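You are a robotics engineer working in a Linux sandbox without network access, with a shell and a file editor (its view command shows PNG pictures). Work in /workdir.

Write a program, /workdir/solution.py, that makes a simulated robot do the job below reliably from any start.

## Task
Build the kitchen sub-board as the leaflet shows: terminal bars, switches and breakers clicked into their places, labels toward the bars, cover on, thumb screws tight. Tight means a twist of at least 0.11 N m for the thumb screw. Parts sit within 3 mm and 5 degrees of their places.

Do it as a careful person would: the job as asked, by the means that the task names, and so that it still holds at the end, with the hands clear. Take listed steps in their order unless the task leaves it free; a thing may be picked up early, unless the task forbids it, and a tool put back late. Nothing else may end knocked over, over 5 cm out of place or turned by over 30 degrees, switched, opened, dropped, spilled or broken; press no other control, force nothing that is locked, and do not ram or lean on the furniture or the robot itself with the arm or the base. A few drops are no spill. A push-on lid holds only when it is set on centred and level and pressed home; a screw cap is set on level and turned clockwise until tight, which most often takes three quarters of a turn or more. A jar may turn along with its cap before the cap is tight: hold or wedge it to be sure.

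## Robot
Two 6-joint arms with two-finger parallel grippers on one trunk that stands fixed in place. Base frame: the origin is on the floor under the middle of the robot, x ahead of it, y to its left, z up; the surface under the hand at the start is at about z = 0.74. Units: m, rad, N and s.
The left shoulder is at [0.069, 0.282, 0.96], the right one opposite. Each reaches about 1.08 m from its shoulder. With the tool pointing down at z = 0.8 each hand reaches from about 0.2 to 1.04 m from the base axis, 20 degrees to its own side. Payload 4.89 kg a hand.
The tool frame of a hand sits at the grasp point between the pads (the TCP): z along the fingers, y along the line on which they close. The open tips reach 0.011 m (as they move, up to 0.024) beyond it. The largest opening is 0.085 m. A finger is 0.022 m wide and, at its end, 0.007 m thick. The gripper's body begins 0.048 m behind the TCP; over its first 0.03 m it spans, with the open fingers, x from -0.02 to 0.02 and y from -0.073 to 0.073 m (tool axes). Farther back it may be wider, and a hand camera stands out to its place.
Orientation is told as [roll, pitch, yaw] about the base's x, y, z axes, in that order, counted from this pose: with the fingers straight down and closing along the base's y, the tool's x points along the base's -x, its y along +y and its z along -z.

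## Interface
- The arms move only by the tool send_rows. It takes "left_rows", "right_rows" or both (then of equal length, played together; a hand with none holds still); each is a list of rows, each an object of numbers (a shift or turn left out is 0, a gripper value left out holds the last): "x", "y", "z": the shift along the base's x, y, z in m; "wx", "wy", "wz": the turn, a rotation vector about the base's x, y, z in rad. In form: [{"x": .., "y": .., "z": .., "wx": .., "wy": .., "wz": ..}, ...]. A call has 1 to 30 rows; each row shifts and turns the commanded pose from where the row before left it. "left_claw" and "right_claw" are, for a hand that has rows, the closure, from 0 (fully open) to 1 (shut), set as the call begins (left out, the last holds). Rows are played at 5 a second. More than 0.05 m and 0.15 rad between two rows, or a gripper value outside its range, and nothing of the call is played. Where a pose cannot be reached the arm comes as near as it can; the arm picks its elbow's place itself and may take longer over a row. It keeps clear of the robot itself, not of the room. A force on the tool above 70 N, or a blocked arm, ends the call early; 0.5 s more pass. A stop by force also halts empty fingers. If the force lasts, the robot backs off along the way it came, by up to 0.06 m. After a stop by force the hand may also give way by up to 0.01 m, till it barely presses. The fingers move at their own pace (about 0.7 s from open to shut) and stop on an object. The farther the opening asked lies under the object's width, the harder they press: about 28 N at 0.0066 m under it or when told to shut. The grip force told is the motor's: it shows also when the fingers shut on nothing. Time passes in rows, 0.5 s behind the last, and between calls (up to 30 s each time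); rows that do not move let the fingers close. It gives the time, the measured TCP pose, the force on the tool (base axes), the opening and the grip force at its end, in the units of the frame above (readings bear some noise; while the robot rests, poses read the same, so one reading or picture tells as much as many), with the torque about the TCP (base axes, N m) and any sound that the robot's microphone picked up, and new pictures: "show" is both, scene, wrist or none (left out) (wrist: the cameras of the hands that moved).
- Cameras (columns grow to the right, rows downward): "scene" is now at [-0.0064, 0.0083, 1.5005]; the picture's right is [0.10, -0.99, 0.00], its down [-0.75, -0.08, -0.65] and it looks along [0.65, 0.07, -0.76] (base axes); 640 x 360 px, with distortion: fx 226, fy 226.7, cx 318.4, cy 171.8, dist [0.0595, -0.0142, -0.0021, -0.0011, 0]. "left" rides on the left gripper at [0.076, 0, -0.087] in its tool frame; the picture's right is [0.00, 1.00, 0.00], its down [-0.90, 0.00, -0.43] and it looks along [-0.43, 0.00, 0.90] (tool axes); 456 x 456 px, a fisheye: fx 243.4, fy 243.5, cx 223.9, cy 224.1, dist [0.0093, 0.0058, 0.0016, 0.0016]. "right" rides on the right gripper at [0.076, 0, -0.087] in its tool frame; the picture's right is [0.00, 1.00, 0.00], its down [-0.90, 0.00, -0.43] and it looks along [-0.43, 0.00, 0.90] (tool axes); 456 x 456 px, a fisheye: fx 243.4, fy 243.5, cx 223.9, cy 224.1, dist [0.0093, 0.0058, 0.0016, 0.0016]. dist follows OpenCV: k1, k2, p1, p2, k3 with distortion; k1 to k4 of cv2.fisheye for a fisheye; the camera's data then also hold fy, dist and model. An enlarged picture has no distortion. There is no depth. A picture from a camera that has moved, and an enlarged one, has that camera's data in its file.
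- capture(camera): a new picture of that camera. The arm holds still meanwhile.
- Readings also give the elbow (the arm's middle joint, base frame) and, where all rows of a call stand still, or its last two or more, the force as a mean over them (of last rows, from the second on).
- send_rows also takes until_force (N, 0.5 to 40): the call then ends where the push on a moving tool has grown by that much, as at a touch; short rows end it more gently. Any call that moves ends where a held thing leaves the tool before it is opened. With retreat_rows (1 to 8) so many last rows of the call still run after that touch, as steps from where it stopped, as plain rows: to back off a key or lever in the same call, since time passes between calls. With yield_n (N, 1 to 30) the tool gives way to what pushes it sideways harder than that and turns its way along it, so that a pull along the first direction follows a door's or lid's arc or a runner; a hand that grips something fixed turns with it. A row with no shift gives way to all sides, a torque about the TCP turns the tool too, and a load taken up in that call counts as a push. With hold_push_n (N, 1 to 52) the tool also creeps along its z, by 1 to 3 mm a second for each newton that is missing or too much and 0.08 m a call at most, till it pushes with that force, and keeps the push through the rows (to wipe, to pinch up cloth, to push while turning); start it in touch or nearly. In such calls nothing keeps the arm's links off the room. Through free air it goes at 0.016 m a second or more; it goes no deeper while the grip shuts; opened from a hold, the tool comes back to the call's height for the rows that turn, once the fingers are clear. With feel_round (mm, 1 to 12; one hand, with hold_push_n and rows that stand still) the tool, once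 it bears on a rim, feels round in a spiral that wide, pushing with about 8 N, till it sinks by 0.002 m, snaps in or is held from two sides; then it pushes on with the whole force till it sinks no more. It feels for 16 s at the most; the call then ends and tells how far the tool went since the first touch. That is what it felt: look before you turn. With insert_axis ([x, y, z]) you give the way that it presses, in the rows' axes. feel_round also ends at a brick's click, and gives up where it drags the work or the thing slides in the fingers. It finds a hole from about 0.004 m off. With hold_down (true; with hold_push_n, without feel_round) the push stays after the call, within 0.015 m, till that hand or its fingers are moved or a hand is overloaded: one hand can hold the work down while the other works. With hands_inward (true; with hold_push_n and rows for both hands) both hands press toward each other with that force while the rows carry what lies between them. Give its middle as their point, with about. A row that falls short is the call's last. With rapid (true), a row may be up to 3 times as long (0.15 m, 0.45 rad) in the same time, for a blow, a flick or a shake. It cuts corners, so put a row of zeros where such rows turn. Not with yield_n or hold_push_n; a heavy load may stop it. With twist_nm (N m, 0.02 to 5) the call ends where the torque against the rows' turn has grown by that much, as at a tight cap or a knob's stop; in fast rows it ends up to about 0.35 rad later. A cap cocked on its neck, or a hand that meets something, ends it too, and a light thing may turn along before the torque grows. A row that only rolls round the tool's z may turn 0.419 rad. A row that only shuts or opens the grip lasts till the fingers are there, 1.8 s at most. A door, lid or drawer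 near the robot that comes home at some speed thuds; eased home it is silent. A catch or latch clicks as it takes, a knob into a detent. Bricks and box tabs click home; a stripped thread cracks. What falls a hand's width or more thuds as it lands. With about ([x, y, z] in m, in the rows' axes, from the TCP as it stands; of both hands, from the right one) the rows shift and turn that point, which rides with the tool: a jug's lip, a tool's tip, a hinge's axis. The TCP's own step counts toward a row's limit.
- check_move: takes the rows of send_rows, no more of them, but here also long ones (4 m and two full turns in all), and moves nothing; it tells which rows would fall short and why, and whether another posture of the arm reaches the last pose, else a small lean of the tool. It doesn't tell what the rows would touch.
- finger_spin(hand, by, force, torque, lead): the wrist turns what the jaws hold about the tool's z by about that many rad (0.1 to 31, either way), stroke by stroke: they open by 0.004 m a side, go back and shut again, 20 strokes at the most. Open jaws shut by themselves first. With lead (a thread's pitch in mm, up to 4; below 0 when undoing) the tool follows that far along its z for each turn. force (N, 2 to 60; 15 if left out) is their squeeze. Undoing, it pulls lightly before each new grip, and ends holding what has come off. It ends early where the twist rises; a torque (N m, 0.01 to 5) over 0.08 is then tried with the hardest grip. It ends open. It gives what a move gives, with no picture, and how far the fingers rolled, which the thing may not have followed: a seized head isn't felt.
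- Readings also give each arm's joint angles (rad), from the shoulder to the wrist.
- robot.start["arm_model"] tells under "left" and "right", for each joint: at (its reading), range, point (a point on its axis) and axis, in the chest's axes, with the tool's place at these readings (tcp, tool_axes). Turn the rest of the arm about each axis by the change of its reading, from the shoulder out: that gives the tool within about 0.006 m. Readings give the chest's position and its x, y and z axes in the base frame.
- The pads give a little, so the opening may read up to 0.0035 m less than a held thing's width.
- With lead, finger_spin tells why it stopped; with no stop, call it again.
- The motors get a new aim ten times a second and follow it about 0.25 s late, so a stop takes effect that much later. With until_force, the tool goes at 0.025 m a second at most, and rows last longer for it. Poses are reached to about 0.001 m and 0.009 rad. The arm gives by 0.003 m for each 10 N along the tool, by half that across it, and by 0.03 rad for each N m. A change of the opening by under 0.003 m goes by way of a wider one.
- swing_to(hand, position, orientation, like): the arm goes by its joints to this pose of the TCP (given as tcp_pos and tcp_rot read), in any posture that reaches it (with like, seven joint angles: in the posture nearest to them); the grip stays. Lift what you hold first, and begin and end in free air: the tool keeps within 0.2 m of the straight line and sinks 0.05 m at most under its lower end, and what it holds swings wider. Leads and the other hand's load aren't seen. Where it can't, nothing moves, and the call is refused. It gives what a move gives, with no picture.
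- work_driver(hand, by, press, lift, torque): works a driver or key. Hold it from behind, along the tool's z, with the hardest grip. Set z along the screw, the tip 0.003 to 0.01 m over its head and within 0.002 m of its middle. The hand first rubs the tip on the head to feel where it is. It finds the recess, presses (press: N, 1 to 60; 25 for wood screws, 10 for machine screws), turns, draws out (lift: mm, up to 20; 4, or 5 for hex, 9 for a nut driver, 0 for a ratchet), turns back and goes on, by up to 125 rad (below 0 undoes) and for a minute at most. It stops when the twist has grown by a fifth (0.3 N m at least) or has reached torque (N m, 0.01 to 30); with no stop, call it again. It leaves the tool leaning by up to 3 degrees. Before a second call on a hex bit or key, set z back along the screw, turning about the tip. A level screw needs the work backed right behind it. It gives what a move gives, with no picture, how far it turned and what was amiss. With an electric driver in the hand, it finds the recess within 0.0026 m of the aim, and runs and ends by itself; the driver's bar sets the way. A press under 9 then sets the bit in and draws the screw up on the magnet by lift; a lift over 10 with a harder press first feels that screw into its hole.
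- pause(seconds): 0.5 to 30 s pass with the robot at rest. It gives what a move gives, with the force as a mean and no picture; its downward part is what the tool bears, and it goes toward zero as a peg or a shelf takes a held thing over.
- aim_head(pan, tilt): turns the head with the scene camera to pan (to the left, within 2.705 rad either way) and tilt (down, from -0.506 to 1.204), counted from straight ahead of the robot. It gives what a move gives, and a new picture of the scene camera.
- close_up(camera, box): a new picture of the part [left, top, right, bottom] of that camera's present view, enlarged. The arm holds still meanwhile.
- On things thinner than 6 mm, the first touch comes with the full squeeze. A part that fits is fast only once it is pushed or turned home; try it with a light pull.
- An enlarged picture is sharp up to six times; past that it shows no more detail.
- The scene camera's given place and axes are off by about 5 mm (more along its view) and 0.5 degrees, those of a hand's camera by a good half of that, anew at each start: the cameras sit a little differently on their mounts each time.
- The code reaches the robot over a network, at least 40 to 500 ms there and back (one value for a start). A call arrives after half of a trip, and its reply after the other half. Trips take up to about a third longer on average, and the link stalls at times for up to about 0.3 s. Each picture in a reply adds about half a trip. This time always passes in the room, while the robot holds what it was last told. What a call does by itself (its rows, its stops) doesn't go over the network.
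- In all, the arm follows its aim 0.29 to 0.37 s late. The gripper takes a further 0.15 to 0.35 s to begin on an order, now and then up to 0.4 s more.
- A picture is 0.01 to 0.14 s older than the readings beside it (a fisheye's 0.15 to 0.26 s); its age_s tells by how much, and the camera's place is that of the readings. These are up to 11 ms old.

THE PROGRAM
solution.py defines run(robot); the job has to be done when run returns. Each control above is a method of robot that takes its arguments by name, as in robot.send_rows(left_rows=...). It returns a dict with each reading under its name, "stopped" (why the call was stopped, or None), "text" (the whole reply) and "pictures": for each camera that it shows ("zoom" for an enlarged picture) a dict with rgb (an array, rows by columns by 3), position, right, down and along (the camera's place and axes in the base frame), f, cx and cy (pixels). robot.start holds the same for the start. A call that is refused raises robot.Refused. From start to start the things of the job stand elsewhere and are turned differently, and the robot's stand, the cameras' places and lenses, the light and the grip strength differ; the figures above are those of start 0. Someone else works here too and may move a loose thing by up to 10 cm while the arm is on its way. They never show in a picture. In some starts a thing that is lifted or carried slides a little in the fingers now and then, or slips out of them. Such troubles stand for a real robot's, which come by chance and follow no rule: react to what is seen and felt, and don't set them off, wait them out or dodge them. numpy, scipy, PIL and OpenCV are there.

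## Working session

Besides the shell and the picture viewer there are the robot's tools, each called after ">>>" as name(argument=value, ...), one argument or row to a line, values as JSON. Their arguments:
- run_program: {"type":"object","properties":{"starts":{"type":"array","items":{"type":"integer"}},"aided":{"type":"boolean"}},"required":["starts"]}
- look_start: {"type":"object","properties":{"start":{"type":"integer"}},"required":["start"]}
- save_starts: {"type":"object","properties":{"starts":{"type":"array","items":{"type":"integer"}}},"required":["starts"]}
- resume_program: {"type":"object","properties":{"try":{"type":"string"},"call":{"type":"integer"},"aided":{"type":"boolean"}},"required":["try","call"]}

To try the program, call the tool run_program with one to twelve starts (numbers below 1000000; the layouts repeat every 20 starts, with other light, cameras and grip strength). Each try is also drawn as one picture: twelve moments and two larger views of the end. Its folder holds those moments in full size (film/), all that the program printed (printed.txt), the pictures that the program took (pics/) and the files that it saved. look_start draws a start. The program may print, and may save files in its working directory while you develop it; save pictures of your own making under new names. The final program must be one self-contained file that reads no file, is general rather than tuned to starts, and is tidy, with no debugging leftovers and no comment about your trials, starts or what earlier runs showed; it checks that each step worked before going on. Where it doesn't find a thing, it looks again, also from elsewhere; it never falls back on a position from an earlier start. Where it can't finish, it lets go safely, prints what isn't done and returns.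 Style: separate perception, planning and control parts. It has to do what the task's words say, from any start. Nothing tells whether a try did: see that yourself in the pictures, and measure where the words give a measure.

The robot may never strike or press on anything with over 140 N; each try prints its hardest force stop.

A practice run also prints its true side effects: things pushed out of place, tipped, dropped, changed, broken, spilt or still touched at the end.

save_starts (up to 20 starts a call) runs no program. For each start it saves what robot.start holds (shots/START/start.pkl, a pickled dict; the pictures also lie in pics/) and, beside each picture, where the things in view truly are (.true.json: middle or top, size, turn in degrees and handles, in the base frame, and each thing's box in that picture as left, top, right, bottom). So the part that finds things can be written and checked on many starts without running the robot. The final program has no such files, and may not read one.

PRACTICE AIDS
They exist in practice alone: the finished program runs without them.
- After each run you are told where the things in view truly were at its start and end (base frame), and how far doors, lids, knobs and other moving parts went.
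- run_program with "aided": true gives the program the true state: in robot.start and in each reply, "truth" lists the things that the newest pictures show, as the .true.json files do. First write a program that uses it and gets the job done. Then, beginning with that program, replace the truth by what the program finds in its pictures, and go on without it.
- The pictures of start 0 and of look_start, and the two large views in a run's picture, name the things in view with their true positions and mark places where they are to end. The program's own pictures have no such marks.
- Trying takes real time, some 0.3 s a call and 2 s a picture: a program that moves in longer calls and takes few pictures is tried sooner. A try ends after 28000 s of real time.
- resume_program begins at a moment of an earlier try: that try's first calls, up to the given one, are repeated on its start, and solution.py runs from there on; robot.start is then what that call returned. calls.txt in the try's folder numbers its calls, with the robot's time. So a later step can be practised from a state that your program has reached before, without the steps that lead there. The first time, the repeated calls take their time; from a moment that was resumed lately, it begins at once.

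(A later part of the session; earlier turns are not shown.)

```bash
cd /workdir; cat src/c_perception.py
```

```text
# ======================================================================================
# Perception
# ======================================================================================

# Each colour's usual tints, as mean and spread of the three values that tints() gives.
PALETTE = (
    ("block", (0.014, 0.018, 0.16), (0.008, 0.014, 0.13)),
    ("block", (0.033, 0.066, -0.41), (0.011, 0.021, 0.21)),
    ("blue", (-0.113, -0.405, -0.32), (0.010, 0.026, 0.25)),
    ("blue", (-0.093, -0.345, -0.49), (0.013, 0.031, 0.22)),
    ("board", (0.001, 0.039, 0.13), (0.008, 0.014, 0.14)),
    ("board", (0.010, 0.056, -0.10), (0.008, 0.014, 0.19)),
    ("brass", (-0.024, 0.003, -0.51), (0.040, 0.112, 0.21)),
    ("brass", (-0.012, -0.039, -0.14), (0.014, 0.046, 0.20)),
    ("card", (-0.022, -0.078, 0.15), (0.011, 0.022, 0.28)),
    ("dark", (-0.016, -0.081, -0.92), (0.021, 0.042, 0.22)),
    ("dark", (-0.042, -0.141, -0.77), (0.011, 0.020, 0.18)),
    ("green", (-0.206, -0.054, -0.44), (0.027, 0.024, 0.19)),
    ("green", (-0.203, 0.025, -0.83), (0.040, 0.024, 0.15)),
    ("grey", (-0.051, -0.154, 0.15), (0.008, 0.014, 0.22)),
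    ("grey", (-0.042, -0.132, -0.13), (0.009, 0.019, 0.24)),
    ("label", (-0.002, -0.086, 0.21), (0.065, 0.081, 0.19)),
    ("label", (-0.042, -0.132, 0.33), (0.008, 0.013, 0.19)),
    ("orange", (0.164, 0.192, -0.33), (0.018, 0.033, 0.24)),
    ("orange", (0.197, 0.256, -0.49), (0.015, 0.036, 0.20)),
    ("paper", (-0.033, -0.104, 0.22), (0.008, 0.014, 0.25)),
    ("paper", (-0.043, -0.129, 0.36), (0.008, 0.014, 0.25)),
    ("paper", (-0.054, -0.160, 0.40), (0.008, 0.014, 0.25)),
    ("purple", (0.042, -0.317, -0.21), (0.013, 0.022, 0.20)),
    ("purple", (0.038, -0.238, -0.51), (0.014, 0.025, 0.20)),
    ("red", (0.304, 0.106, -0.48), (0.045, 0.029, 0.18)),
    ("red", (0.396, 0.168, -0.65), (0.042, 0.030, 0.18)),
    ("slate", (-0.039, -0.121, -0.47), (0.009, 0.022, 0.20)),
    ("slate", (-0.053, -0.162, -0.26), (0.008, 0.015, 0.24)),
    ("steel", (-0.051, -0.150, 0.05), (0.009, 0.018, 0.16)),
    ("steel", (-0.032, -0.101, -0.09), (0.012, 0.029, 0.18)),
    ("table", (0.002, 0.005, -0.12), (0.008, 0.013, 0.16)),
    ("table", (-0.005, -0.009, 0.06), (0.008, 0.013, 0.12)),
    ("teal", (-0.241, -0.270, -0.32), (0.025, 0.020, 0.16)),
    ("teal", (-0.186, -0.190, -0.45), (0.023, 0.037, 0.17)),
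    ("white", (-0.026, -0.078, -0.09), (0.009, 0.024, 0.20)),
    ("white", (-0.044, -0.135, 0.43), (0.008, 0.015, 0.19)),
    ("yellow", (0.007, 0.237, -0.11), (0.011, 0.046, 0.15)),
    ("yellow", (0.027, 0.291, -0.36), (0.014, 0.034, 0.14)),
    ("table", (0.010, 0.020, -0.60), (0.015, 0.030, 0.30)),
    ("other", (0.000, -0.100, 0.00), (0.300, 0.300, 1.00)),
)
COLOURS = sorted({row[0] for row in PALETTE})
PIXEL_OFFSET = (-0.15, -0.47)   # of an enlarged picture's middle from the stated one


def tints(rgb, table):
    """Redness, yellowness and log brightness of colours, taken relative to the table's colour."""
    red, green, blue = np.moveaxis((rgb + 4) / (table + 4), -1, 0)
    total = red + green + blue
    return np.stack([(red - green) / total, (red + green - 2 * blue) / (2 * total), np.log(total / 3)], -1)


def doubt(shifts, turns, axes=np.eye(3)):
    """A pose's uncertainty as a matrix, from its spreads in mm and rad along and about the axes."""
    return np.kron(np.eye(2), axes) * np.r_[np.broadcast_to(shifts, 3) * MM, np.broadcast_to(turns, 3)]


def moved(shape, pose, steps):
    """The pose after each step; steps turn the shape about its middle."""
    steps = np.reshape(steps, (-1, 6))
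    poses = np.tile(np.eye(4), (len(steps), 1, 1))
    poses[:, :3, :3] = Rotation.from_rotvec(steps[:, 3:]).as_matrix() @ pose[:3, :3]
    poses[:, :3, 3] = apply(pose, shape.middle) + steps[:, :3] - poses[:, :3, :3] @ shape.middle
    return poses


def resting(shape, up, yaw, place):
    """The pose in which the shape stands with its direction up on top, its middle over the place."""
    pose = turn(Z * yaw) @ swing(up, Z)
    lowest = apply(pose, shape.corners)[:, 2].min()
    return shift(*(place - np.r_[apply(pose, shape.middle)[:2], lowest])) @ pose


@dataclass
class Camera:
    """What has been learnt of a camera: its true pose in its stated one, and the table's colour in it."""
    correction: np.ndarray = field(default_factory=frame)
    table: np.ndarray = None

    def balance(self, views, table_z):
        x, y = np.mgrid[0.3:0.85:0.005, -0.6:0.5:0.005]
        points = np.c_[x.ravel(), y.ravel(), np.full(x.size, table_z)]
        samples = np.concatenate([sample(v.rgb, v.project(points)[v.holds(points)]) for v in views])
        self.table = np.median(samples, 0)
        for width in (0.05, 0.03, 0.02):
            self.table = np.median(samples[np.hypot(*tints(samples, self.table)[:, :2].T) < width], 0)


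def sample(image, pixels):
    """The image's values at the pixels, interpolated."""
    rows = np.moveaxis(pixels[..., ::-1], -1, 0)
    return np.stack([ndimage.map_coordinates(layer, rows, order=1, mode="nearest")
                     for layer in np.moveaxis(image, 2, 0)], -1)


def stated_pose(picture):
    return frame(np.column_stack([picture[k] for k in ("right", "down", "along")]), picture["position"])


class View:
    """An enlarged picture. robot_parts are the (shape, pose) of the robot that may show in it."""

    def __init__(self, picture, camera, robot_parts=()):
        self.rgb = np.asarray(picture["rgb"], np.float32)
        self.camera, self.robot_parts = camera, list(robot_parts)
        self.stated, self.f = stated_pose(picture), picture["f"]
        self.centre = np.array([picture["cx"], picture["cy"]]) + PIXEL_OFFSET
        self.size = np.array(self.rgb.shape[1::-1])

    @property
    def pose(self):
        return self.stated @ self.camera.correction

    def pixels(self, local):
        return self.centre + self.f * local[..., :2] / np.maximum(local[..., 2:], 1e-3)

    def project(self, points):
        return self.pixels(apply(inv(self.pose), points))

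    def holds(self, points, border=3):
        pixels = self.project(points)
        return ((pixels > border) & (pixels < self.size - 1 - border)).all(-1)

    def distance(self, points):
        return np.linalg.norm(points - self.pose[:3, 3], axis=-1)

    def cast(self, shape, pose, pixels):
        """Shape.cast through the pixels, and the rays' start and directions in the shape's frame."""
        local = inv(pose) @ self.pose
        rays = unit(np.c_[(pixels - self.centre) / self.f, np.ones(len(pixels))]) @ local[:3, :3].T
        return (*shape.cast(local[:3, 3], rays), local[:3, 3], rays)

    @cached_property
    def likeness(self):
        """For each colour a half-size map, from 0 to 1, of how well it explains the picture."""
        values = tints(cv2.pyrDown(self.rgb), self.camera.table).astype(np.float32)
        maps = np.zeros((len(COLOURS), *values.shape[:2]), np.float32)
        for colour, mean, spread in PALETTE:
            squares = (((values - np.float32(mean)) / np.float32(spread)) ** 2).sum(2)
            maps[COLOURS.index(colour)] += (1 + squares / 6) ** -4.5 / np.prod(spread)
        maps[COLOURS.index("table")] *= 3
        return (maps / maps.max(0)) ** 0.5

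    def like(self, colours, pixels):
        """The likeness of the pixels to the colours (indices into COLOURS)."""
        column, row = np.moveaxis(np.clip(pixels / 2 + 0.5, 0, (self.size - 1) // 2).astype(int), -1, 0)
        return self.likeness[colours, row, column]

    @cached_property
    def slopes(self):
        """The colour gradients along columns and rows, in units of the picture's usual gradient."""
        smooth = cv2.GaussianBlur(self.rgb, (0, 0), 0.9)
        slopes = np.dstack([cv2.Sobel(smooth, cv2.CV_32F, *order) for order in ((1, 0), (0, 1))])
        return slopes / max(np.median(np.linalg.norm(slopes, axis=2)), 1e-3)


class Sight:
    """A view, with the depth and colour of what is known to stand in it."""
    CELL = 4

    def __init__(self, view, things):
        self.view = view
        grid = np.dstack(np.meshgrid(*(np.arange(0, n + self.CELL, self.CELL) for n in view.size)))
        depth, self.colours = np.full(grid.shape[:2], np.inf), np.full(grid.shape[:2], "nothing")
        for shape, pose in view.robot_parts + [(thing.shape, thing.pose) for thing in things]:
            corners = view.project(apply(pose, shape.corners))
            inside = ((grid >= corners.min(0)) & (grid <= corners.max(0))).all(2)
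            if inside.any():
                run, piece = view.cast(shape, pose, grid[inside])[:2]
                self.colours[inside] = np.where(run < depth[inside], shape.colours[piece], self.colours[inside])
                depth[inside] = np.minimum(depth[inside], run)
        self.depth = ndimage.minimum_filter(depth, 3)

    def _cells(self, pixels):
        column, row = np.moveaxis((np.clip(pixels, 0, self.view.size - 1) / self.CELL + 0.5).astype(int), -1, 0)
        return row, column

    def expects(self, colour, pixels):
        """Whether something known, of this colour or printed on, shows at the pixels."""
        return ndimage.maximum_filter(np.isin(self.colours, (colour, "paper", "label")), 3)[self._cells(pixels)]

    def clear_beyond(self, points):
        """The points' pixels, and how far the sight is clear beyond each; far below 0 outside the picture."""
        local = apply(inv(self.view.pose), points)
        pixels = self.view.pixels(local)
        inside = (np.clip(pixels, 3, self.view.size - 4) == pixels).all(-1)
        near = np.linalg.norm(local, axis=-1) * (1 - 2 * self.CELL / self.view.f) - 2 * MM
        return pixels, np.where(inside, self.depth[self._cells(pixels)] - near, -1)

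    def shows(self, points):
        return self.clear_beyond(points)[1] > 0


class Patches:
    """Points on the side of a shape that faces a sight, with their colours. Those of the rim around
    the shape count against it."""

    def __init__(self, sight, shape, pose, count):
        self.sight, view = sight, sight.view
        corners = view.project(apply(pose, shape.corners))
        low, high = np.clip([corners.min(0), corners.max(0)], -0.4 * view.size, 1.4 * view.size)
        step = max(np.sqrt(np.prod(high - low) / count), (high - low).max() / 60, 1.0)
        rim = max(0.11 * np.sqrt(np.prod(high - low)), 2.1 * step)
        grid = np.dstack(np.meshgrid(*(np.arange(a - rim, b + rim, step) for a, b in zip(low, high))))
        depth, piece, _, eye, rays = view.cast(shape, pose, grid.reshape(-1, 2))
        gap, nearest = ndimage.distance_transform_edt((piece < 0).reshape(grid.shape[:2]), return_indices=True)
        nearest = np.ravel_multi_index(nearest.reshape(2, -1), gap.shape, mode="clip")
        keep = (gap.ravel() < rim / step) & (piece[nearest] >= 0)
        names, colours = np.unique(shape.colours[piece[nearest[keep]]], return_inverse=True)
        on_shape = piece[keep] >= 0
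        areas = np.bincount(colours[on_shape], minlength=len(names)) + 4.0
        self.points = eye + rays[keep] * depth[nearest[keep], None]
        self.colours = np.array([COLOURS.index(name) for name in names], int)[colours]
        self.weights = np.where(on_shape, 1, -0.6) / np.sqrt(areas[colours])
        self.gains = np.maximum(self.weights, 0)

    def read(self, poses):
        """For each pose and point: whether it shows, and how like its colour the picture is there."""
        points = self.points @ poses[:, :3, :3].transpose(0, 2, 1) + poses[:, None, :3, 3]
        pixels, clear = self.sight.clear_beyond(points)
        return clear > 0, self.sight.view.like(self.colours, pixels)


def colour_scorer(sights, shape, pose, count):
    """A function that tells how much the colours speak for poses near this one; hidden parts say nothing."""
    patches = [Patches(sight, shape, pose, count) for sight in sights]
    most = sum(p.gains.sum() for p in patches) + 1.0

    def scores(poses):
        readings = [(p.weights, *p.read(poses)) for p in patches]
        return sum((shown * (like - 0.4)) @ weights for weights, shown, like in readings) / most

    return scores


def colour_match(sights, shape, pose):
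    """How well the colours that show agree, 1 at best, and how much of the shape the best sight shows."""
    agreed, seen, shares = 0.0, 1.0, [0.0]
    for patches in (Patches(sight, shape, pose, 1000) for sight in sights):
        shown, like = (values[0] for values in patches.read(pose[None]))
        agreed, seen = agreed + (shown * like) @ patches.weights, seen + shown @ patches.gains
        shares.append(shown @ patches.gains / (patches.gains.sum() + 1e-9))
    return agreed / seen, max(shares)


def fit_colours(sights, shape, pose, spread):
    """The pose near this one at which the colours agree best."""
    random = np.random.default_rng(0)
    for _ in range(2):
        scorer = colour_scorer(sights, shape, pose, 600)
        mean, width = np.zeros(6), np.ones(6)
        for _ in range(5):
            draws = mean + width * random.normal(size=(100, 6))
            scores = scorer(moved(shape, pose, draws @ spread.T)) - 0.002 * (draws ** 2).sum(1)
            best = draws[np.argsort(scores)[-14:]]
            mean, width = best.mean(0), 0.35 * width + 0.75 * best.std(0)
        pose, spread = moved(shape, pose, spread @ mean)[0], spread * 0.5
    return pose


class Outline:
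    """The edges that a sight shows of a shape, and the picture's edges that belong to them."""

    def __init__(self, sight, shape, pose):
        self.view = view = sight.view
        points, along = shape.edges(apply(inv(pose), view.pose[:3, 3]))
        shown = sight.shows(apply(pose, points))
        self.points, self.along = points[shown], along[shown]
        pixels, normals, grain = self._drawn(pose)
        one, two = (view.cast(shape, pose, pixels + side * normals)[:3] for side in (-1, 1))
        distance, slack = view.distance(apply(pose, self.points)), 5 * grain + 0.3 * MM
        nearest = np.minimum(one[0], two[0])
        contrast = shape.colours[one[1]] != shape.colours[two[1]]
        crease = (one[2] != two[2]) | (np.maximum(one[0], two[0]) > nearest + 2 * slack)
        keep = (np.abs(nearest - distance) < slack) & (contrast | crease)
        self.points, self.along, self.plain = self.points[keep], self.along[keep], contrast[keep]

    def _drawn(self, pose):
        """The points' pixels, the edges' normals in the picture, and a pixel's size at each point."""
        local = inv(self.view.pose) @ pose
        points = apply(local, self.points)
        pixels = self.view.pixels(points)
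        ahead = unit(self.view.pixels(apply(local, self.points + self.along * 1e-5)) - pixels)
        return pixels, ahead[:, ::-1] * (1, -1), points[:, 2] / self.view.f

    def match(self, pose, reach):
        """Finds each point's edge along its normal, within reach mm or, at least, that many pixels."""
        pixels, self.normals, grain = self._drawn(pose)
        self.scale = np.maximum(MM / grain, 1.5)
        span = np.linspace(-1, 1, 21)
        offsets = span * (reach * self.scale + 1)[:, None]
        slopes = sample(self.view.slopes, pixels[:, None] + offsets[..., None] * self.normals[:, None])
        across = slopes[..., :3] * self.normals[:, None, :1] + slopes[..., 3:] * self.normals[:, None, 1:]
        strength = np.linalg.norm(across, axis=2)
        before, at, after = strength[:, :-2], strength[:, 1:-1], strength[:, 2:]
        merit = ((at > before) & (at >= after)) * np.sqrt(at) * np.exp(-1.5 * span[1:-1] ** 2)
        best = np.arange(len(pixels)), merit.argmax(1)
        peak = 0.5 * (after - before)[best] / np.maximum((2 * at - before - after)[best], 1e-6)
        offset = offsets[:, 1:-1][best] + np.clip(peak, -0.5, 0.5) * (offsets[:, 1] - offsets[:, 0])
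        self.found = pixels + offset[:, None] * self.normals
        self.trust = np.clip((at[best] * (merit[best] > 0) - 1) / 2, 0, 1)

    def misses(self, pose):
        """How far each point lies from its edge, in mm or, where pixels are coarse, in 1.5 pixels."""
        return ((self.view.project(apply(pose, self.points)) - self.found) * self.normals).sum(1) / self.scale

    def rates(self, pose, middle):
        """The change of the misses with a step of the shape about its middle, and with one of the camera."""
        points = apply(pose, self.points)
        local = apply(inv(self.view.pose), points)
        pull = np.c_[self.normals, -(self.normals * local[:, :2]).sum(1) / local[:, 2]]
        pull *= (self.view.f / local[:, 2] / self.scale)[:, None]
        outer = pull @ self.view.pose[:3, :3].T
        return np.c_[outer, np.cross(points - middle, outer), -pull, -np.cross(local, pull)]


@dataclass
class Fit:
    pose: np.ndarray = None
    edges: float = 0.0      # the share of the plain edges that were found where the pose puts them
    colours: float = 0.0
    seen: float = 0.0

    @property
    def merit(self):
        return (self.edges + self.colours) / 2

    @property
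    def weight(self):
        """The merit, less for what is mostly hidden."""
        return self.merit * min(1.0, 0.55 + 0.6 * self.seen)


def fit_edges(sights, shape, pose, spread, reach=2.0, camera=None):
    """Draws the shape's edges onto the pictures' edges, from a pose that is known to within spread.
    If a camera is given, its correction is fitted too."""
    unknowns = 12 if camera else 6
    firmness = np.diag(np.r_[np.zeros(6), [(3 * MM) ** -2] * 3, [0.006 ** -2] * 3])[:unknowns, :unknowns]
    firmness[:6, :6] = np.linalg.inv(spread @ spread.T)
    total = np.zeros(unknowns)
    for stage, width in enumerate(np.geomspace(reach, 0.7, 5)):
        if stage % 2 == 0:
            outlines = [Outline(sight, shape, pose) for sight in sights]
        for outline in outlines:
            outline.match(pose, width)
        trust = np.concatenate([o.trust for o in outlines])
        for _ in range(3):
            misses = np.concatenate([o.misses(pose) for o in outlines])
            rates = np.concatenate([o.rates(pose, apply(pose, shape.middle)) for o in outlines])[:, :unknowns]
            weighted = rates.T * (trust / (1 + (misses / (0.3 * width)) ** 2) ** 2 / 0.6 ** 2)
            step = -np.linalg.solve(weighted @ rates + firmness, weighted @ misses + firmness @ total)
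            total += step
            pose = moved(shape, pose, step[:6])[0]
            if camera:
                camera.correction = camera.correction @ nudge(frame(), step[6:])
    plain = np.concatenate([o.plain for o in outlines])
    met = (trust * (np.abs(misses) < 0.5))[plain]
    return Fit(pose, met.sum() / (len(met) + 5), *colour_match(sights, shape, pose))


def fit_mount(camera, shape, pose, sightings):
    """Sets the camera's correction, and returns the shape's level pose, that best explain the (view, pose)
    at which the shape was seen in each view by itself."""
    targets = [(view, view.project(apply(seen, shape.corners))) for view, seen in sightings]
    sizes = np.array([0.02, 0.02, 5 * MM, 1e-4, 1e-4, 0.1, *[3 * MM] * 3, *[0.006] * 3])

    def misses(unknowns):
        camera.correction = nudge(frame(), (unknowns * sizes)[6:])
        corners = apply(nudge(pose, (unknowns * sizes)[:6]), shape.corners)
        return np.concatenate([unknowns, *((view.project(corners) - seen).ravel() / 3 for view, seen in targets)])

    best = optimize.least_squares(misses, np.zeros(12), loss="soft_l1").x
    misses(best)
    return nudge(pose, (best * sizes)[:6])
```

```bash
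cd /workdir; cat src/d_scene.py
```

```text
SURE_FIT, GOOD_FIT, FAIR_FIT, POOR_FIT = 0.68, 0.56, 0.45, 0.3
WORK_AREA, CELL = np.array([(0.26, -0.72), (1.2, 0.85)]), 5 * MM
STANDS_BEYOND = 0.7
ODD_UPS = tuple(unit(np.array(up, float)) for up in itertools.product((-1, 0, 1), repeat=3)
                if 0 < np.abs(up).sum() < 3)


def table_grid(area):
    return np.dstack(np.meshgrid(*(np.arange(*span, CELL) for span in area.T), indexing="ij"))


def top_view(sights, colour, grid, z, clearance=0.0):
    """How much of the colour shows unexpectedly over each point of the grid, where the sight is clear beyond it."""
    like, seen = np.zeros((2, *grid.shape[:2]))
    for sight in sights:
        pixels, clear = sight.clear_beyond(np.dstack([grid, np.full(grid.shape[:2], z)]))
        telling = (clear > clearance) & ~sight.expects(colour, pixels)
        like += telling * sight.view.like(COLOURS.index(colour), pixels) ** 2
        seen += telling
    return like / (seen + 0.5)


def colour_spots(sights, thing, grid, table_z, anywhere=False):
    """The few places where a patch of the thing's colour and size shows, best first: in the open or else
    anywhere, also in front of other things and on top of them."""
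    size, evidence = thing.shape.radius / CELL, 0
    heights = np.array([0.2, 0.5, 0.9]) * thing.shape.corners[:, 2].max() + 5 * MM
    for height in np.arange(heights[0], heights[-1] + 0.1, 0.015) if anywhere else heights:
        like = top_view(sights, thing.colour, grid, table_z + height, 0 if anywhere else 0.09)
        here, about = (ndimage.gaussian_filter(like, width * size, mode="constant") for width in (0.45, 1.4))
        evidence = np.maximum(evidence, here ** 2 / (here + 4 * about + 1e-6))
    peaks = (evidence == ndimage.maximum_filter(evidence, int(size) + 3)) & (evidence > 0.08 * evidence.max())
    return grid[peaks][np.argsort(-evidence[peaks])][:5]


def rough_poses(sights, thing, place, ups):
    """The resting poses around a place whose colours agree best, best first."""
    shape = thing.shape
    span = np.linspace(-0.45, 0.45, 11) * shape.radius
    steps = np.array([(x, y, 0, 0, 0, 0) for x in span for y in span])
    guesses = []
    for up in ups:
        turns = np.pi * 2 / (thing.symmetry if abs(up[2]) > 0.99 else 1)
        for yaw in np.arange(0, turns, np.pi / 15):
            pose = resting(shape, up, yaw, place)
            poses = moved(shape, pose, steps)
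            scores = colour_scorer(sights, shape, pose, 200)(poses)
            guesses.append((scores.max(), poses[scores.argmax()]))
    chosen = []
    for _, pose in sorted(guesses, key=lambda guess: -guess[0]):
        if len(chosen) < 4 and all(apart(pose, other)[1] > 0.5 for other in chosen):
            chosen.append(pose)
    return chosen


def refine(sights, shape, pose, spread, rough=False):
    """Fits colours and then edges, from a pose that may be some way off. A rough fit is one for cameras
    that are not calibrated: its edges are judged in each sight by itself."""
    pose, reach = fit_colours(sights, shape, pose, spread), max(2.5, 0.06 * shape.radius / MM)
    fit = fit_edges(sights, shape, pose, spread, reach)
    if rough:
        singles = [fit_edges([sight], shape, fit.pose, doubt(5, 0.008), reach / 2) for sight in sights]
        fit.edges = np.average([one.edges for one in singles], weights=[one.seen + 0.001 for one in singles])
    return fit


def free_doubt(thing, odd=False):
    """How far a thing may lie from the nearest of the poses that a search tries: usual or odd ones."""
    size = thing.shape.radius / MM
    if not isinstance(thing, Part):
        return doubt((0.08 * size, 0.08 * size, 2), (0.004, 0.004, 0.08))
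    tilt = 0.003 if thing.is_round and not odd else min(0.15, 7 / size)
    return doubt((0.08 * size + 1, 0.08 * size + 1, 4), (tilt, tilt, 0.1)) * (2 if odd else 1)


def follow_up(sights, shape, pose, small, large):
    """Fits a pose that is most likely right to within small, but may be off by large."""
    fit = fit_edges(sights, shape, pose, small, reach=1.5)
    for factor in (0.5, 1.5):
        if fit.merit < SURE_FIT:
            other = refine(sights, shape, pose, factor * large)
            fit = other if other.merit > fit.merit + 0.03 else fit
    return fit


def levelled(pose, table_z):
    """The pose set flat on the table."""
    return shift(*pose[:2, 3], table_z) @ turn(Z * np.arctan2(pose[1, 0], pose[0, 0]))


def squared(hold, planned):
    """A part's pose in the tool once the pads have centred it and turned its faces parallel to them."""
    middle = apply(inv(planned), 0.015 * Z)
    pose = swing(hold[:3, :3] @ planned[1, :3], Y) @ frame(hold[:3, :3])
    return shift(*(apply(hold, middle) * (1, 0, 1) - apply(pose, middle))) @ pose


class Scene:
    """What is known of the table top."""

    def __init__(self):
        self.table_z, self.area = 0.74, WORK_AREA.copy()
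        self.box = back_box()
        self.parts = leaflet_parts()
        self.stands = [leaflet_stand("leaflet stand", "paper"), leaflet_stand("other stand", "card")]
        self.boards = [parts_board("first board"), parts_board("second board")]
        self.block = screw_block()
        self.fitted = []

    @property
    def loose(self):
        return [part for part in self.parts if part not in self.fitted]

    def known(self, *but):
        things = [self.box, *self.stands, *self.boards, self.block, *self.loose]
        return [thing for thing in things if thing.pose is not None and thing not in but]

    def _rebuild_box(self):
        bare = back_box()
        self.box.shape, self.box.colour = bare.shape, bare.colour
        for part in self.fitted:
            self.box.shape = self.box.shape.with_part(part.shape, part.seat, loosely=part.mouth > 0)
            if part.shape.radius > 0.8 * bare.shape.radius:
                self.box.colour = part.colour

    def join(self, part):
        """From now on the part counts as a piece of the box."""
        self.fitted.append(part)
        self._rebuild_box()

    def detach(self, part):
        """The part counts as loose again, and as lying in its seat."""
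        self.fitted.remove(part)
        part.pose = self.box.pose @ part.seat
        self._rebuild_box()

    def sights(self, views, thing):
        return [Sight(view, self.known(thing, *self.boards, self.block)) for view in views]

    def obstacles(self, *but):
        table = Solids(shift(0.8, 0, self.table_z - 0.05)[None], np.array([[0.6, 1.5, 0.05]]), np.zeros(1))
        return Solids.joined([table] + [t.shape.solids(t.margin).at(t.pose) for t in self.known(*but)])

    def has_room(self, thing, pose):
        """Whether the thing can be there: on the table, and not inside anything that is known."""
        middle = apply(pose, thing.shape.middle)
        if (middle[:2] != np.clip(middle[:2], *self.area)).any() or middle[2] < self.table_z:
            return False
        twins = [other for other in self.known(thing) if other.colour == thing.colour]
        if any(np.linalg.norm(twin.middle - middle) < 0.7 * thing.shape.radius for twin in twins):
            return False
        others = [t.shape.solids().at(t.pose) for t in self.known(thing, *self.boards)]
        return not others or thing.shape.solids().at(pose).slack(Solids.joined(others)) > -9.5 * MM

    def measure_table(self, views):
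        """Narrows the work area sideways to where the wooden table is."""
        grid, sights = table_grid(WORK_AREA), [Sight(view, []) for view in views]
        wood = np.maximum(*(top_view(sights, colour, grid, self.table_z) for colour in ("table", "board")))
        strips = ndimage.label(wood[grid[:, 0, 0] > 0.45].mean(0) > 0.08)[0]
        widest = np.bincount(strips, strips > 0).argmax()
        self.area[:, 1] = grid[0, strips == widest, 1][[0, -1]]

    def floors(self, part, spot):
        """The heights over the table at which a part's lowest point may be around a spot."""
        column = Solids(shift(*spot, 0.5)[None], np.array([[*[0.6 * part.shape.radius] * 2, 0.5]]), np.zeros(1))
        others = Solids.joined([thing.shape.solids().at(thing.pose) for thing in self.known(part)])
        heights = np.arange(0.005, 0.1, 0.022)
        return [heights[0], *(height for height in heights[1:]
                              if column.at(shift(z=self.table_z + height - 0.012)).slack(others) < 0)]

    def best_fit_at(self, thing, sights, spot, thorough=False, rough=False):
        """The best fit of the thing around a spot on the table. A thorough one also tries odd attitudes
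        and places on top of other things."""
        above = np.r_[spot, self.table_z + thing.shape.middle[2]]
        near = [sight for sight in sights if sight.view.holds(above, -0.5 * thing.shape.radius / MM)]
        near.sort(key=lambda sight: sight.view.distance(above) / sight.view.f)
        odd, best = thorough and isinstance(thing, Part), Fit()
        if not near:
            return best
        for height in self.floors(thing, spot) if odd else (0.005 * isinstance(thing, Part),):
            place = np.r_[spot, self.table_z + height]
            for pose in rough_poses(near if rough else near[:4], thing, place, ODD_UPS if odd else thing.ups):
                fit = refine(near, thing.shape, pose, free_doubt(thing, odd), rough)
                if fit.weight > best.weight and self.has_room(thing, fit.pose):
                    best = fit
        return best

    def candidates(self, thing, views, thorough=False, rough=False):
        """Fits of the thing at the places where its colour shows, best first."""
        sights, fits = self.sights(views, thing), []
        for spot in colour_spots(sights, thing, table_grid(self.area), self.table_z, thorough):
            fits.append(self.best_fit_at(thing, sights, spot, thorough, rough))
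            if fits[-1].weight > SURE_FIT:
                break
        return sorted((fit for fit in fits if fit.weight > POOR_FIT), key=lambda fit: -fit.weight)

    def search(self, thing, views, rough=False):
        """Notes the pose of the best candidate, or None."""
        best = (self.candidates(thing, views, rough=rough) or [Fit()])[0]
        thing.pose = best.pose
        return best

    def search_stand(self, stand, views):
        """Notes roughly where a stand is. Its colour shows far from its middle, so the search moves on from a find."""
        sights, grid = self.sights(views, stand), table_grid(self.area)
        best = Fit()
        for spot in colour_spots(sights, stand, grid[grid[:, 0, 0] > STANDS_BEYOND], self.table_z):
            for _ in range(2):
                if best.weight < GOOD_FIT:
                    fit = self.best_fit_at(stand, sights, spot, rough=True)
                    best = max(best, fit, key=lambda fit: fit.weight)
                    spot = spot if fit.pose is None else fit.pose[:2, 3]
        stand.pose = best.pose if best.weight > FAIR_FIT else None

    def sharpen_stands(self, views):
        """Fits the stands' edges to views of calibrated cameras."""
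        for stand in (stand for stand in self.stands if stand.pose is not None):
            fit = refine(self.sights(views, stand), stand.shape, levelled(stand.pose, self.table_z),
                         doubt((8, 8, 0.3), (0.001, 0.001, 0.03)))
            if fit.merit > GOOD_FIT:
                stand.pose = fit.pose

    def search_block(self, views):
        """Notes on which corner of which board the block sits, if that shows."""
        sights = self.sights(views, self.block)
        fits = [fit_edges(sights, self.block.shape, board.pose @ spin, doubt(1, 0.005))
                for board in self.boards if board.pose is not None for spin in board.spins]
        best = max(fits, key=lambda fit: fit.edges, default=Fit())
        self.block.pose = best.pose if best.edges > POOR_FIT else None
        return best

    def track(self, thing, views, least=FAIR_FIT, keep_height=False):
        """Brings the pose of a thing that should be about where it was up to date. Tells whether it is there."""
        sights = self.sights([view for view in views if view.holds(thing.middle, -100)], thing)
        if not sights:
            return False
        if thing is self.box:
            pose, small = levelled(thing.pose, self.table_z), doubt((1.5, 1.5, 0.8), (0.002, 0.002, 0.01))
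            large = doubt((6, 6, 0.8), (0.002, 0.002, 0.05))
        else:
            pose, large = thing.pose, free_doubt(thing)
            large[2, 2] *= 0.03 if keep_height else 1
            small = np.minimum(doubt(1, 0.02), large)
        fit = follow_up(sights, thing.shape, pose, small, large)
        if fit.merit > least:
            thing.pose = fit.pose
        return fit.merit > least

    def track_held(self, part, view, tool):
        """The same for a part between the pads, where it can only slide and turn in their plane.
        A picture of a round one tells too little for that, so it is taken to slide along the fingers."""
        axes, sideways = tool[:3, :3], 0.15 if part.is_round else 1
        small = doubt((sideways, 0.5, 1), (0.008, 0.02 * sideways, 0.008), axes)
        large = doubt((5 * sideways ** 2, 0.5, 5), (0.02, 0.12 * sideways, 0.01), axes)
        sight = Sight(view, self.known(*self.parts, *self.boards, self.block))
        fit = follow_up([sight], part.shape, part.pose, small, large)
        if fit.merit > FAIR_FIT:
            part.pose = fit.pose
        return fit.merit > FAIR_FIT

    def calibrate(self, camera, views):
        """Fits the camera's correction, the box's pose and the table's height to views of the box."""
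        box, before = self.box, camera.correction
        sights = self.sights(views, box)
        fits = [follow_up([sight], box.shape, box.pose, doubt(4, 0.01), doubt((9, 9, 5), (0.01, 0.01, 0.03)))
                for sight in sights]
        sightings = [(view, fit.pose) for view, fit in zip(views, fits) if fit.merit > GOOD_FIT]
        if len(sightings) < 4:
            return False
        fit = Fit(fit_mount(camera, box.shape, box.pose, sightings))
        for reach in (2.5, 1.5):
            fit = fit_edges(sights, box.shape, levelled(fit.pose, fit.pose[2, 3]),
                            doubt(3, (0.0003, 0.0003, 0.02)), reach, camera)
        if fit.merit < GOOD_FIT:
            camera.correction = before
            return False
        box.pose, self.table_z = fit.pose, fit.pose[2, 3]
        return True

    def seat_of(self, part, pose):
        """Of the part's seats, which differ by turns after which it looks the same, the nearest to the pose."""
        return min((part.seat @ spin for spin in part.spins), key=lambda seat: apart(self.box.pose @ seat, pose)[1])

    def is_seated(self, part, above=3 * MM):
        """Whether the part, as last seen, is in its seat or no more than so far above it."""
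        if part.pose is None:
            return False
        seat = self.box.pose @ self.seat_of(part, part.pose)
        x, y, z = part.middle - apply(seat, part.shape.middle)
        angle = angle_between(seat[:3, 2], part.pose[:3, 2]) if part.is_round else apart(seat, part.pose)[1]
        rocking = 0.02 * part.shape.radius * (part.mouth > 0)
        return np.hypot(x, y) < 3 * MM and -4 * MM < z < above + rocking and angle < (0.15 if part.is_round else 0.08)
```

```bash
cd /workdir; cat src/e_planning.py
```

```text
# ======================================================================================
# Planning
# ======================================================================================

DOWN = frame(np.diag([-1.0, 1.0, -1.0]))    # the tool's axes with the fingers straight down
CRUISE = 0.125                              # over the table, for the lowest point that travels
MOST_LEAN, MOST_REGRASPS = 1.0, 2
RELEASE_GAP = 2.5 * MM
STROKE = 1.5                                # as far as the fingers can roll beside a switch
MARGINS = {"finger": 1 * MM, "link": 2 * MM, "body": 6 * MM}


class Setback(Exception):
    """A step went otherwise than planned; it may be tried again."""


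def beam(start, end, half, beyond):
    """A box around a link's axis: its pose and its half sides."""
    pose = shift(*(start + end) / 2) @ swing(Z, unit(end - start))
    return pose, (half, half, np.linalg.norm(end - start) / 2 + beyond)


class Arm:
    """Where an arm can put its hand, elbow up, and where its links then are."""
    UPPER, FORE, INSET, WRIST, HAND = 0.425, 0.392, 0.134, 0.1, 0.242
    MOST_SPAN, MOST_ROLL = 0.811, 2.85
    OTHERS_ROOM = 0.29      # around the other arm's shoulder

    def __init__(self, name):
        self.name, self.side = name, 1 if name == "left" else -1
        self.base = np.array([0.06, 0.42 * self.side, 0.96])

    def _wrist(self, place, pointing):
        """The wrist's centre, the normal of the arm's plane, and the direction of the link before the hand."""
        centre = place - self.HAND * pointing
        x, y, _ = centre - self.base
        heading = np.arctan2(y, x) + self.side * np.arcsin(min(1.0, self.INSET / np.hypot(x, y)))
        across = np.array([-np.sin(heading), np.cos(heading), 0])
        return centre, across, unit(np.cross(pointing, across))

    def roll(self, pose):
        """The last joint's angle at this pose of the tool."""
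        ahead = self._wrist(pose[:3, 3], pose[:3, 2])[2]
        return np.arctan2(-pose[:3, 0] @ np.cross(ahead, pose[:3, 2]), -pose[:3, 0] @ ahead)

    def pose_at(self, place, pointing, roll):
        ahead = self._wrist(place, pointing)[2]
        x = -np.cos(roll) * ahead - np.sin(roll) * np.cross(ahead, pointing)
        return frame(np.column_stack([x, np.cross(pointing, x), pointing]), place)

    def links(self, pose):
        """The wrist and forearm as solids, or None if the pose is out of reach."""
        centre, across, ahead = self._wrist(pose[:3, 3], pose[:3, 2])
        bend = centre - self.WRIST * ahead
        end = bend + self.side * self.INSET * across
        out = end - self.base
        span = np.linalg.norm(out)
        crowding = np.hypot(*(centre - self.base * (1, -1, 1))[:2]) < self.OTHERS_ROOM
        if crowding or not 0.22 < span < self.MOST_SPAN or abs(self.roll(pose)) > self.MOST_ROLL:
            return None
        along = (self.UPPER ** 2 - self.FORE ** 2 + span ** 2) / (2 * span)
        elbow = self.base + (along * out + np.sqrt(self.UPPER ** 2 - along ** 2) * np.cross(out, across)) / span
        poses, half = zip(beam(centre + 0.05 * pose[:3, 2], centre, 0.04, 0.045), beam(centre, bend, 0.038, 0.045),
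                          beam(bend, end, 0.038, 0.045), beam(end, elbow, 0.04, 0.04))
        return Solids(np.array(poses), np.array(half), np.full(4, 8 * MM))

    def sweep(self, start, end):
        """Close-set poses from start (left out) to end, on which the last joint turns steadily."""
        rolls = self.roll(start), self.roll(end)
        turning = abs(rolls[1] - rolls[0]) + angle_between(start[:3, 2], end[:3, 2])
        count = int(max(apart(start, end)[0] / 0.0149, turning / 0.06)) + 1
        return [self.pose_at((1 - t) * start[:3, 3] + t * end[:3, 3], unit((1 - t) * start[:3, 2] + t * end[:3, 2]),
                             (1 - t) * rolls[0] + t * rolls[1]) for t in np.arange(1, count + 1) / count]


@lru_cache(maxsize=None)
def hand_solids(opening):
    shape = hand_shape(opening)
    return shape.solids(np.array([MARGINS[kind] for kind in shape.colours[:-1]]))


@dataclass
class Rig:
    """An arm, its hand's opening, and the solids of what it holds in the tool's frame."""
    arm: Arm
    opening: float
    load: Solids = None

    @property
    def solids(self):
        hand = hand_solids(round(self.opening, 4))
        return Solids.joined([hand, self.load]) if self.load else hand

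    def slack(self, poses, obstacles, enough=0.01):
        """The least spare room at these poses, up to enough; -1 if one is out of reach."""
        links = [self.arm.links(pose) for pose in poses]
        if not all(links):
            return -1.0
        return Solids.joined([self.solids.at(poses), *links]).slack(obstacles, enough)

    def lowest(self, pose):
        solids = self.solids.at(pose)
        return (solids.poses[:, 2, 3] - (np.abs(solids.poses[:, 2, :3]) * solids.half).sum(1)).min()


def perches(rig, pose, table_z):
    """Poses over this one at travelling height, drawn back towards the shoulder more and more."""
    rise = max(0.0, table_z + CRUISE - rig.lowest(pose))
    back = unit((rig.arm.base - pose[:3, 3]) * (1, 0.3, 0))
    return [shift(*(distance * back + rise * Z)) @ pose for distance in (0, 0.025, 0.05, 0.1, 0.17, 0.26)]


def perch(rig, pose, scene, obstacles):
    """The free pose at travelling height that is nearest to this one."""
    return max(perches(rig, pose, scene.table_z), key=lambda p: min(rig.slack([p], obstacles), 0))


def route(rig, start, goal, scene, obstacles):
    """Waypoints to the goal: straight if it is near, else up, across and down."""
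    allowed = min(0.0, max(rig.slack([start], obstacles), -0.02), max(rig.slack([goal], obstacles), -0.002)) - 0.5 * MM

    def free(*stops):
        return all(rig.slack(rig.arm.sweep(a, b), obstacles) >= allowed for a, b in zip(stops, stops[1:]))

    def ways_up(pose):
        ways = []
        for top in perches(rig, pose, scene.table_z):
            rise = top[2, 3] - pose[2, 3]
            ways += [stops for stops in ([pose, shift(z=share * rise) @ pose, top] for share in (1, 0.4, 0))
                     if free(*stops)][:1]
        return ways

    if np.hypot(*(goal - start)[:2, 3]) < 0.06 and apart(start, goal)[1] < 0.3 and free(start, goal):
        return [goal]
    ways_out = ways_up(start) or [[start, perch(rig, start, scene, obstacles)]]
    pairs = itertools.product(enumerate(ways_out), enumerate(ways_up(goal)))
    for (_, out), (_, into) in sorted(pairs, key=lambda pair: pair[0][0] + pair[1][0]):
        if free(out[-1], into[-1]):
            return out[1:] + into[::-1]
    raise Setback("there is no free way")


@dataclass(eq=False)
class Grasp:
    tool: np.ndarray    # the tool's pose in the part's frame
    width: float
    reach: float        # of the fingertips beyond the TCP
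    cost: float


def face_grasps(part, axis, block, extra_cost):
    """Grasps that pinch a block of the part along an axis, from all around and at many depths."""
    span = np.reshape(block[:6], (3, 2)) * MM
    closing, width = np.eye(3)[axis], span[axis, 1] - span[axis, 0]
    stations = [[span[k].mean()] if k == axis else np.arange(span[k, 0] + MM / 2, span[k, 1], MM) for k in range(3)]
    face = np.array(list(itertools.product(*stations)))
    enough, reach = min(0.25 * len(face), 100), fingertip(width)
    for tilt in np.radians(np.arange(-180, 180, 15)):
        pointing = apply(turn(closing * tilt), -Z)
        sideways = np.cross(closing, pointing)
        for depth, offset in itertools.product(np.arange(-16, 15, 2) * MM, np.arange(-12, 13, 3) * MM):
            tip = span.mean(1) + depth * pointing + offset * sideways
            behind = (tip - face) @ pointing
            touched = face[(behind > 0) & (behind < PAD_LENGTH) & (np.abs((face - tip) @ sideways) < PAD_WIDTH / 2)]
            if len(touched) >= enough:
                lever = np.hypot(*(touched.mean(0) - span.mean(1))[:2])
                cost = extra_cost + 0.6 * np.log(400 / min(len(touched), 400)) + 40 * lever + 15 * abs(offset)
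                for sign in (1, -1):
                    axes = np.column_stack([sign * sideways, sign * closing, pointing])
                    yield Grasp(frame(axes, tip - reach * pointing), width, reach, cost)


@lru_cache(maxsize=None)
def grasps(part):
    return [grasp for pinch in part.pinches for grasp in face_grasps(part, *pinch)]


@lru_cache(maxsize=None)
def suits(part, grasp):
    """Whether nothing of the hand but its pads meets the part."""
    hand = hand_solids(round(grasp.width + 2.6 * MM, 4)).at(grasp.tool @ shift(z=1.2 * MM))
    return hand.slack(part.shape.solids()) > 0


def standoff(part, tool, opening):
    """How far the tool, at this pose in the part's frame, has to draw back to be clear of the part."""
    return fingertip(opening) - apply(inv(tool), part.shape.corners)[:, 2].min() + 12 * MM


def lean(tool):
    return np.arccos(np.clip(-tool[..., 2, 2], -1, 1))


def tightness(slack):
    return max(0.0, 1 - slack / (5 * MM)) ** 2


def pick_cost(arm, part, pose, grasp, obstacles):
    """The cost of picking the part from this pose, and the opening to come with; None if it cannot be done."""
    tool = pose @ grasp.tool
    closed = Rig(arm, grasp.width).slack([tool @ shift(z=MM), shift(z=0.025) @ tool], obstacles)
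    if closed < 0:
        return None
    options = []
    for gap, cost in ((7 * MM, 0), (3.5 * MM, 0.5)):
        opening = min(grasp.width + 2 * gap, WIDEST)
        back = standoff(part, grasp.tool, opening)
        slack = Rig(arm, opening).slack([tool @ shift(z=-share * back) for share in (0, 0.5, 1)], obstacles)
        if slack >= 0:
            options.append((cost + tightness(min(slack, closed)) + 0.03 * arm.roll(tool) ** 2, opening))
        if slack > 2 * MM:
            break
    return min(options, default=None)


def put_cost(arm, tool, width, obstacles):
    """The cost of letting go with the tool at this pose; None if it cannot be done."""
    poses = [tool, tool @ shift(z=-0.03), shift(z=0.025) @ tool, shift(z=0.06) @ tool]
    slack = Rig(arm, width + 2 * RELEASE_GAP).slack(poses, obstacles)
    if slack >= 0:
        slack = min(slack, Rig(arm, width).slack([tool], obstacles))
    return tightness(slack) + 0.03 * arm.roll(tool) ** 2 if slack >= 0 else None


def best_put(arm, targets, tool, width, obstacles):
    """Of the part's target poses, the one that suits a hold (the tool in the part's frame), with its cost."""
    best = None
    for target in sorted(targets, key=lambda t: abs(arm.roll(t @ tool)))[:8]:
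        cost = put_cost(arm, target @ tool, width, obstacles)
        if cost is not None and (best is None or cost < best[0]):
            best = cost, target
            if cost < 0.3:
                break
    return best


def free_places(scene, part):
    """A few level places on the table or on a board with room for the part and the fingers, best first."""
    radius = np.hypot(*part.shape.corners[:, :2].T).max() + 8 * MM
    obstacles, near = scene.obstacles(part), (part.middle + scene.box.middle) / 2
    places = []
    for x, y in itertools.product(np.arange(0.38, 0.8, 0.02), scene.box.pose[1, 3] + np.arange(-0.44, 0.45, 0.02)):
        z, level = scene.table_z, scene.area[0, 1] + 2 * radius < y < scene.area[1, 1] - 2 * radius
        for board in (board for board in scene.boards if board.pose is not None):
            outside = (np.abs(apply(inv(board.pose), (x, y, z))[:2]) - board.shape.spans[0, :2, 1]).max()
            level &= abs(outside) > radius + 5 * MM
            z += board.shape.spans[0, 2, 1] * (outside < 0)
        column = Solids(shift(x, y, z + 0.2)[None], np.array([[radius, radius, 0.1]]), np.zeros(1))
        foot = Solids(shift(x, y, z + 0.06)[None], np.array([[radius, radius, 0.048]]), np.zeros(1))
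        above = Solids(*(values[obstacles.poses[:, 2, 3] > z] for values in vars(obstacles).values()))
        room = Solids.joined([column, foot]).slack(above, 0.07) if level else -1
        if room > 0:
            places.append((np.hypot(x - near[0], y - near[1]) + abs(x - 0.55) - 6 * room, (x, y, z)))
    chosen = []
    for _, place in sorted(places):
        if len(chosen) < 4 and all(np.hypot(*np.subtract(place, other)[:2]) > 0.1 for other in chosen):
            chosen.append(place)
    return chosen


def turned_around(part, up, place):
    """The poses in which the part may rest at the place with that direction up."""
    return [resting(part.shape, up, yaw, np.array(place)) for yaw in np.arange(12) * np.pi / 6]


def level_spin(part, pose):
    """The turn of a round part about its axis that makes its y axis level."""
    slope_x, slope_y = pose[2, :2]
    if not part.is_round or np.hypot(slope_x, slope_y) < 0.3:
        return frame()
    return turn(Z * np.arctan2(slope_y, slope_x))


def clears_ground(part, pose, options):
    """For each grasp, whether the fingertips stay over the ground that the part rests on at this pose."""
    tools = pose @ np.array([grasp.tool for grasp in options])
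    tips = tools[:, 2, 3] + tools[:, 2, 2] * [grasp.reach for grasp in options]
    return tips - np.abs(tools[:, 2, 0]) * PAD_WIDTH / 2 > apply(pose, part.shape.corners)[:, 2].min()


@dataclass
class Goal:
    """Poses that a part may be taken to; they differ by turns about the upright."""
    targets: list
    is_seat: bool = False
    puts: dict = field(default_factory=dict)    # best_put for each (arm, grasp) that has been tried


@dataclass
class Transfer:
    """How a part is to be picked and where it then goes."""
    cost: float
    arm: Arm
    tool: np.ndarray    # the tool's pose in the part's frame
    width: float
    opening: float
    target: np.ndarray
    to_seat: bool


class Planner:
    """Finds the way of a part to its seat that takes the fewest regrasps."""

    def __init__(self, scene, part, arms):
        self.scene, self.part, self.arms = scene, part, arms
        self.obstacles = scene.obstacles(part)
        self.seat = Goal([scene.box.pose @ part.seat @ spin for spin in part.spins], is_seat=True)
        self.stopovers = {}

    def _queue(self, pose, goal, shunned):
        """The (cost, arm, spin, grasp) with which the hand leans no more than it may, cheapest first."""
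        part, options = self.part, grasps(self.part)
        tools = np.array([grasp.tool for grasp in options])
        put_lean = lean(goal.targets[0] @ tools)
        costs = np.array([grasp.cost for grasp in options]) + (3 if goal.is_seat else 1) * put_lean ** 2
        costs += 0.4 * goal.is_seat * (tools[:, :2, 0] @ part.lead_in[:2] < 0)  # the camera sees more on the free side
        can_put = put_lean < (part.lean if goal.is_seat else MOST_LEAN)
        can_put &= clears_ground(part, goal.targets[0], options)
        queue = []
        for spin in (level_spin(part, pose) @ spin for spin in part.spins):
            picks = pose @ spin @ tools
            fine = np.flatnonzero(can_put & (lean(picks) < MOST_LEAN) & clears_ground(part, pose @ spin, options))
            totals = costs + lean(picks) ** 2
            for failed in shunned:
                totals += 2 * (np.abs(picks[:, :3, 1] @ failed[:3, 1]) > 0.9) * (picks[:, :3, 2] @ failed[:3, 2] > 0.95)
            for arm in self.arms:
                crossing = 0.7 * (arm.side * (pose[1, 3] - self.scene.box.pose[1, 3]) < 0)
                queue += [(totals[k] + crossing, arm, spin, options[k]) for k in fine]
        return sorted(queue, key=lambda entry: entry[0])

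    def best_transfer(self, pose, goal, shunned=(), choices=30):
        """The cheapest of the first few transfers from the pose to the goal that can be done, or None."""
        found, hopeless = [], set()
        for cost, arm, spin, grasp in self._queue(pose, goal, shunned):
            if len(found) >= choices or any(cost > transfer.cost for transfer in found):
                break
            bearing = arm, id(spin), grasp.tool[:3, :3].tobytes()
            if bearing in hopeless or goal.puts.get((arm, grasp), True) is None or not suits(self.part, grasp):
                continue
            pick = pick_cost(arm, self.part, pose @ spin, grasp, self.obstacles)
            if not pick:
                drawn_back = pose @ spin @ grasp.tool @ shift(z=-0.015)
                if Rig(arm, grasp.width).slack([drawn_back], self.obstacles) < -6 * MM:
                    hopeless.add(bearing)
                continue
            if (arm, grasp) not in goal.puts:
                goal.puts[arm, grasp] = best_put(arm, goal.targets, grasp.tool, grasp.width, self.obstacles)
            if goal.puts[arm, grasp]:
                put, target = goal.puts[arm, grasp]
                found.append(Transfer(cost + pick[0] + put, arm, spin @ grasp.tool, grasp.width, pick[1],
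                                      target @ inv(spin), goal.is_seat))
        return min(found, key=lambda transfer: transfer.cost, default=None)

    def _stopover(self, regrasps, rest, place):
        """The poses at the place from which the part gets to its seat with so many regrasps. Those are
        preferred from which it also does when it ends up turned a little."""
        poses = turned_around(self.part, self.part.rests[rest], place)
        onward = list(self.goals(regrasps - 1, [place]))
        good = np.array([any(self.best_transfer(pose, goal, choices=1) for goal in onward) for pose in poses])
        safe = good & np.roll(good, 1) & np.roll(good, -1)
        return Goal(list(itertools.compress(poses, safe if safe.any() else good)))

    def goals(self, regrasps, places):
        """Where the part may be taken so that it gets to its seat with so many regrasps."""
        if not regrasps:
            yield self.seat
            return
        for key in itertools.product([regrasps], range(len(self.part.rests)), places):
            if key not in self.stopovers:
                self.stopovers[key] = self._stopover(*key)
            if self.stopovers[key].targets:
                yield self.stopovers[key]

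    def first_transfer(self, shunned):
        places = []
        for regrasps in range(MOST_REGRASPS + 1):
            for goal in self.goals(regrasps, places):
                transfer = self.best_transfer(self.part.pose, goal, shunned)
                if transfer:
                    return transfer
            places = places or free_places(self.scene, self.part)
        raise Setback("there is no way to grasp it")


def plan_turning(scene, screw, arms):
    """The arm that turns a thumb screw, and its tool's pose in the box's frame in the middle of a stroke."""
    options, obstacles = [], scene.obstacles(scene.box)
    for arm, yaw in itertools.product(arms, (0, np.pi)):
        tool = shift(*screw.seat[:2, 3], (COVER_Z + COVER_TOP + 3) * MM + fingertip(SCREW_HEAD)) @ turn(Z * yaw) @ DOWN
        pose = scene.box.pose @ tool
        if Rig(arm, 0.03).slack([pose @ turn(Z * STROKE * share) for share in (-0.5, 0, 0.5)], obstacles) > 0:
            options.append((abs(arm.roll(pose)) - 10 * arm.side * pose[1, 3], arm, tool))
    if not options:
        raise Setback("neither hand can turn it")
    return min(options, key=lambda option: option[0])[1:]
```

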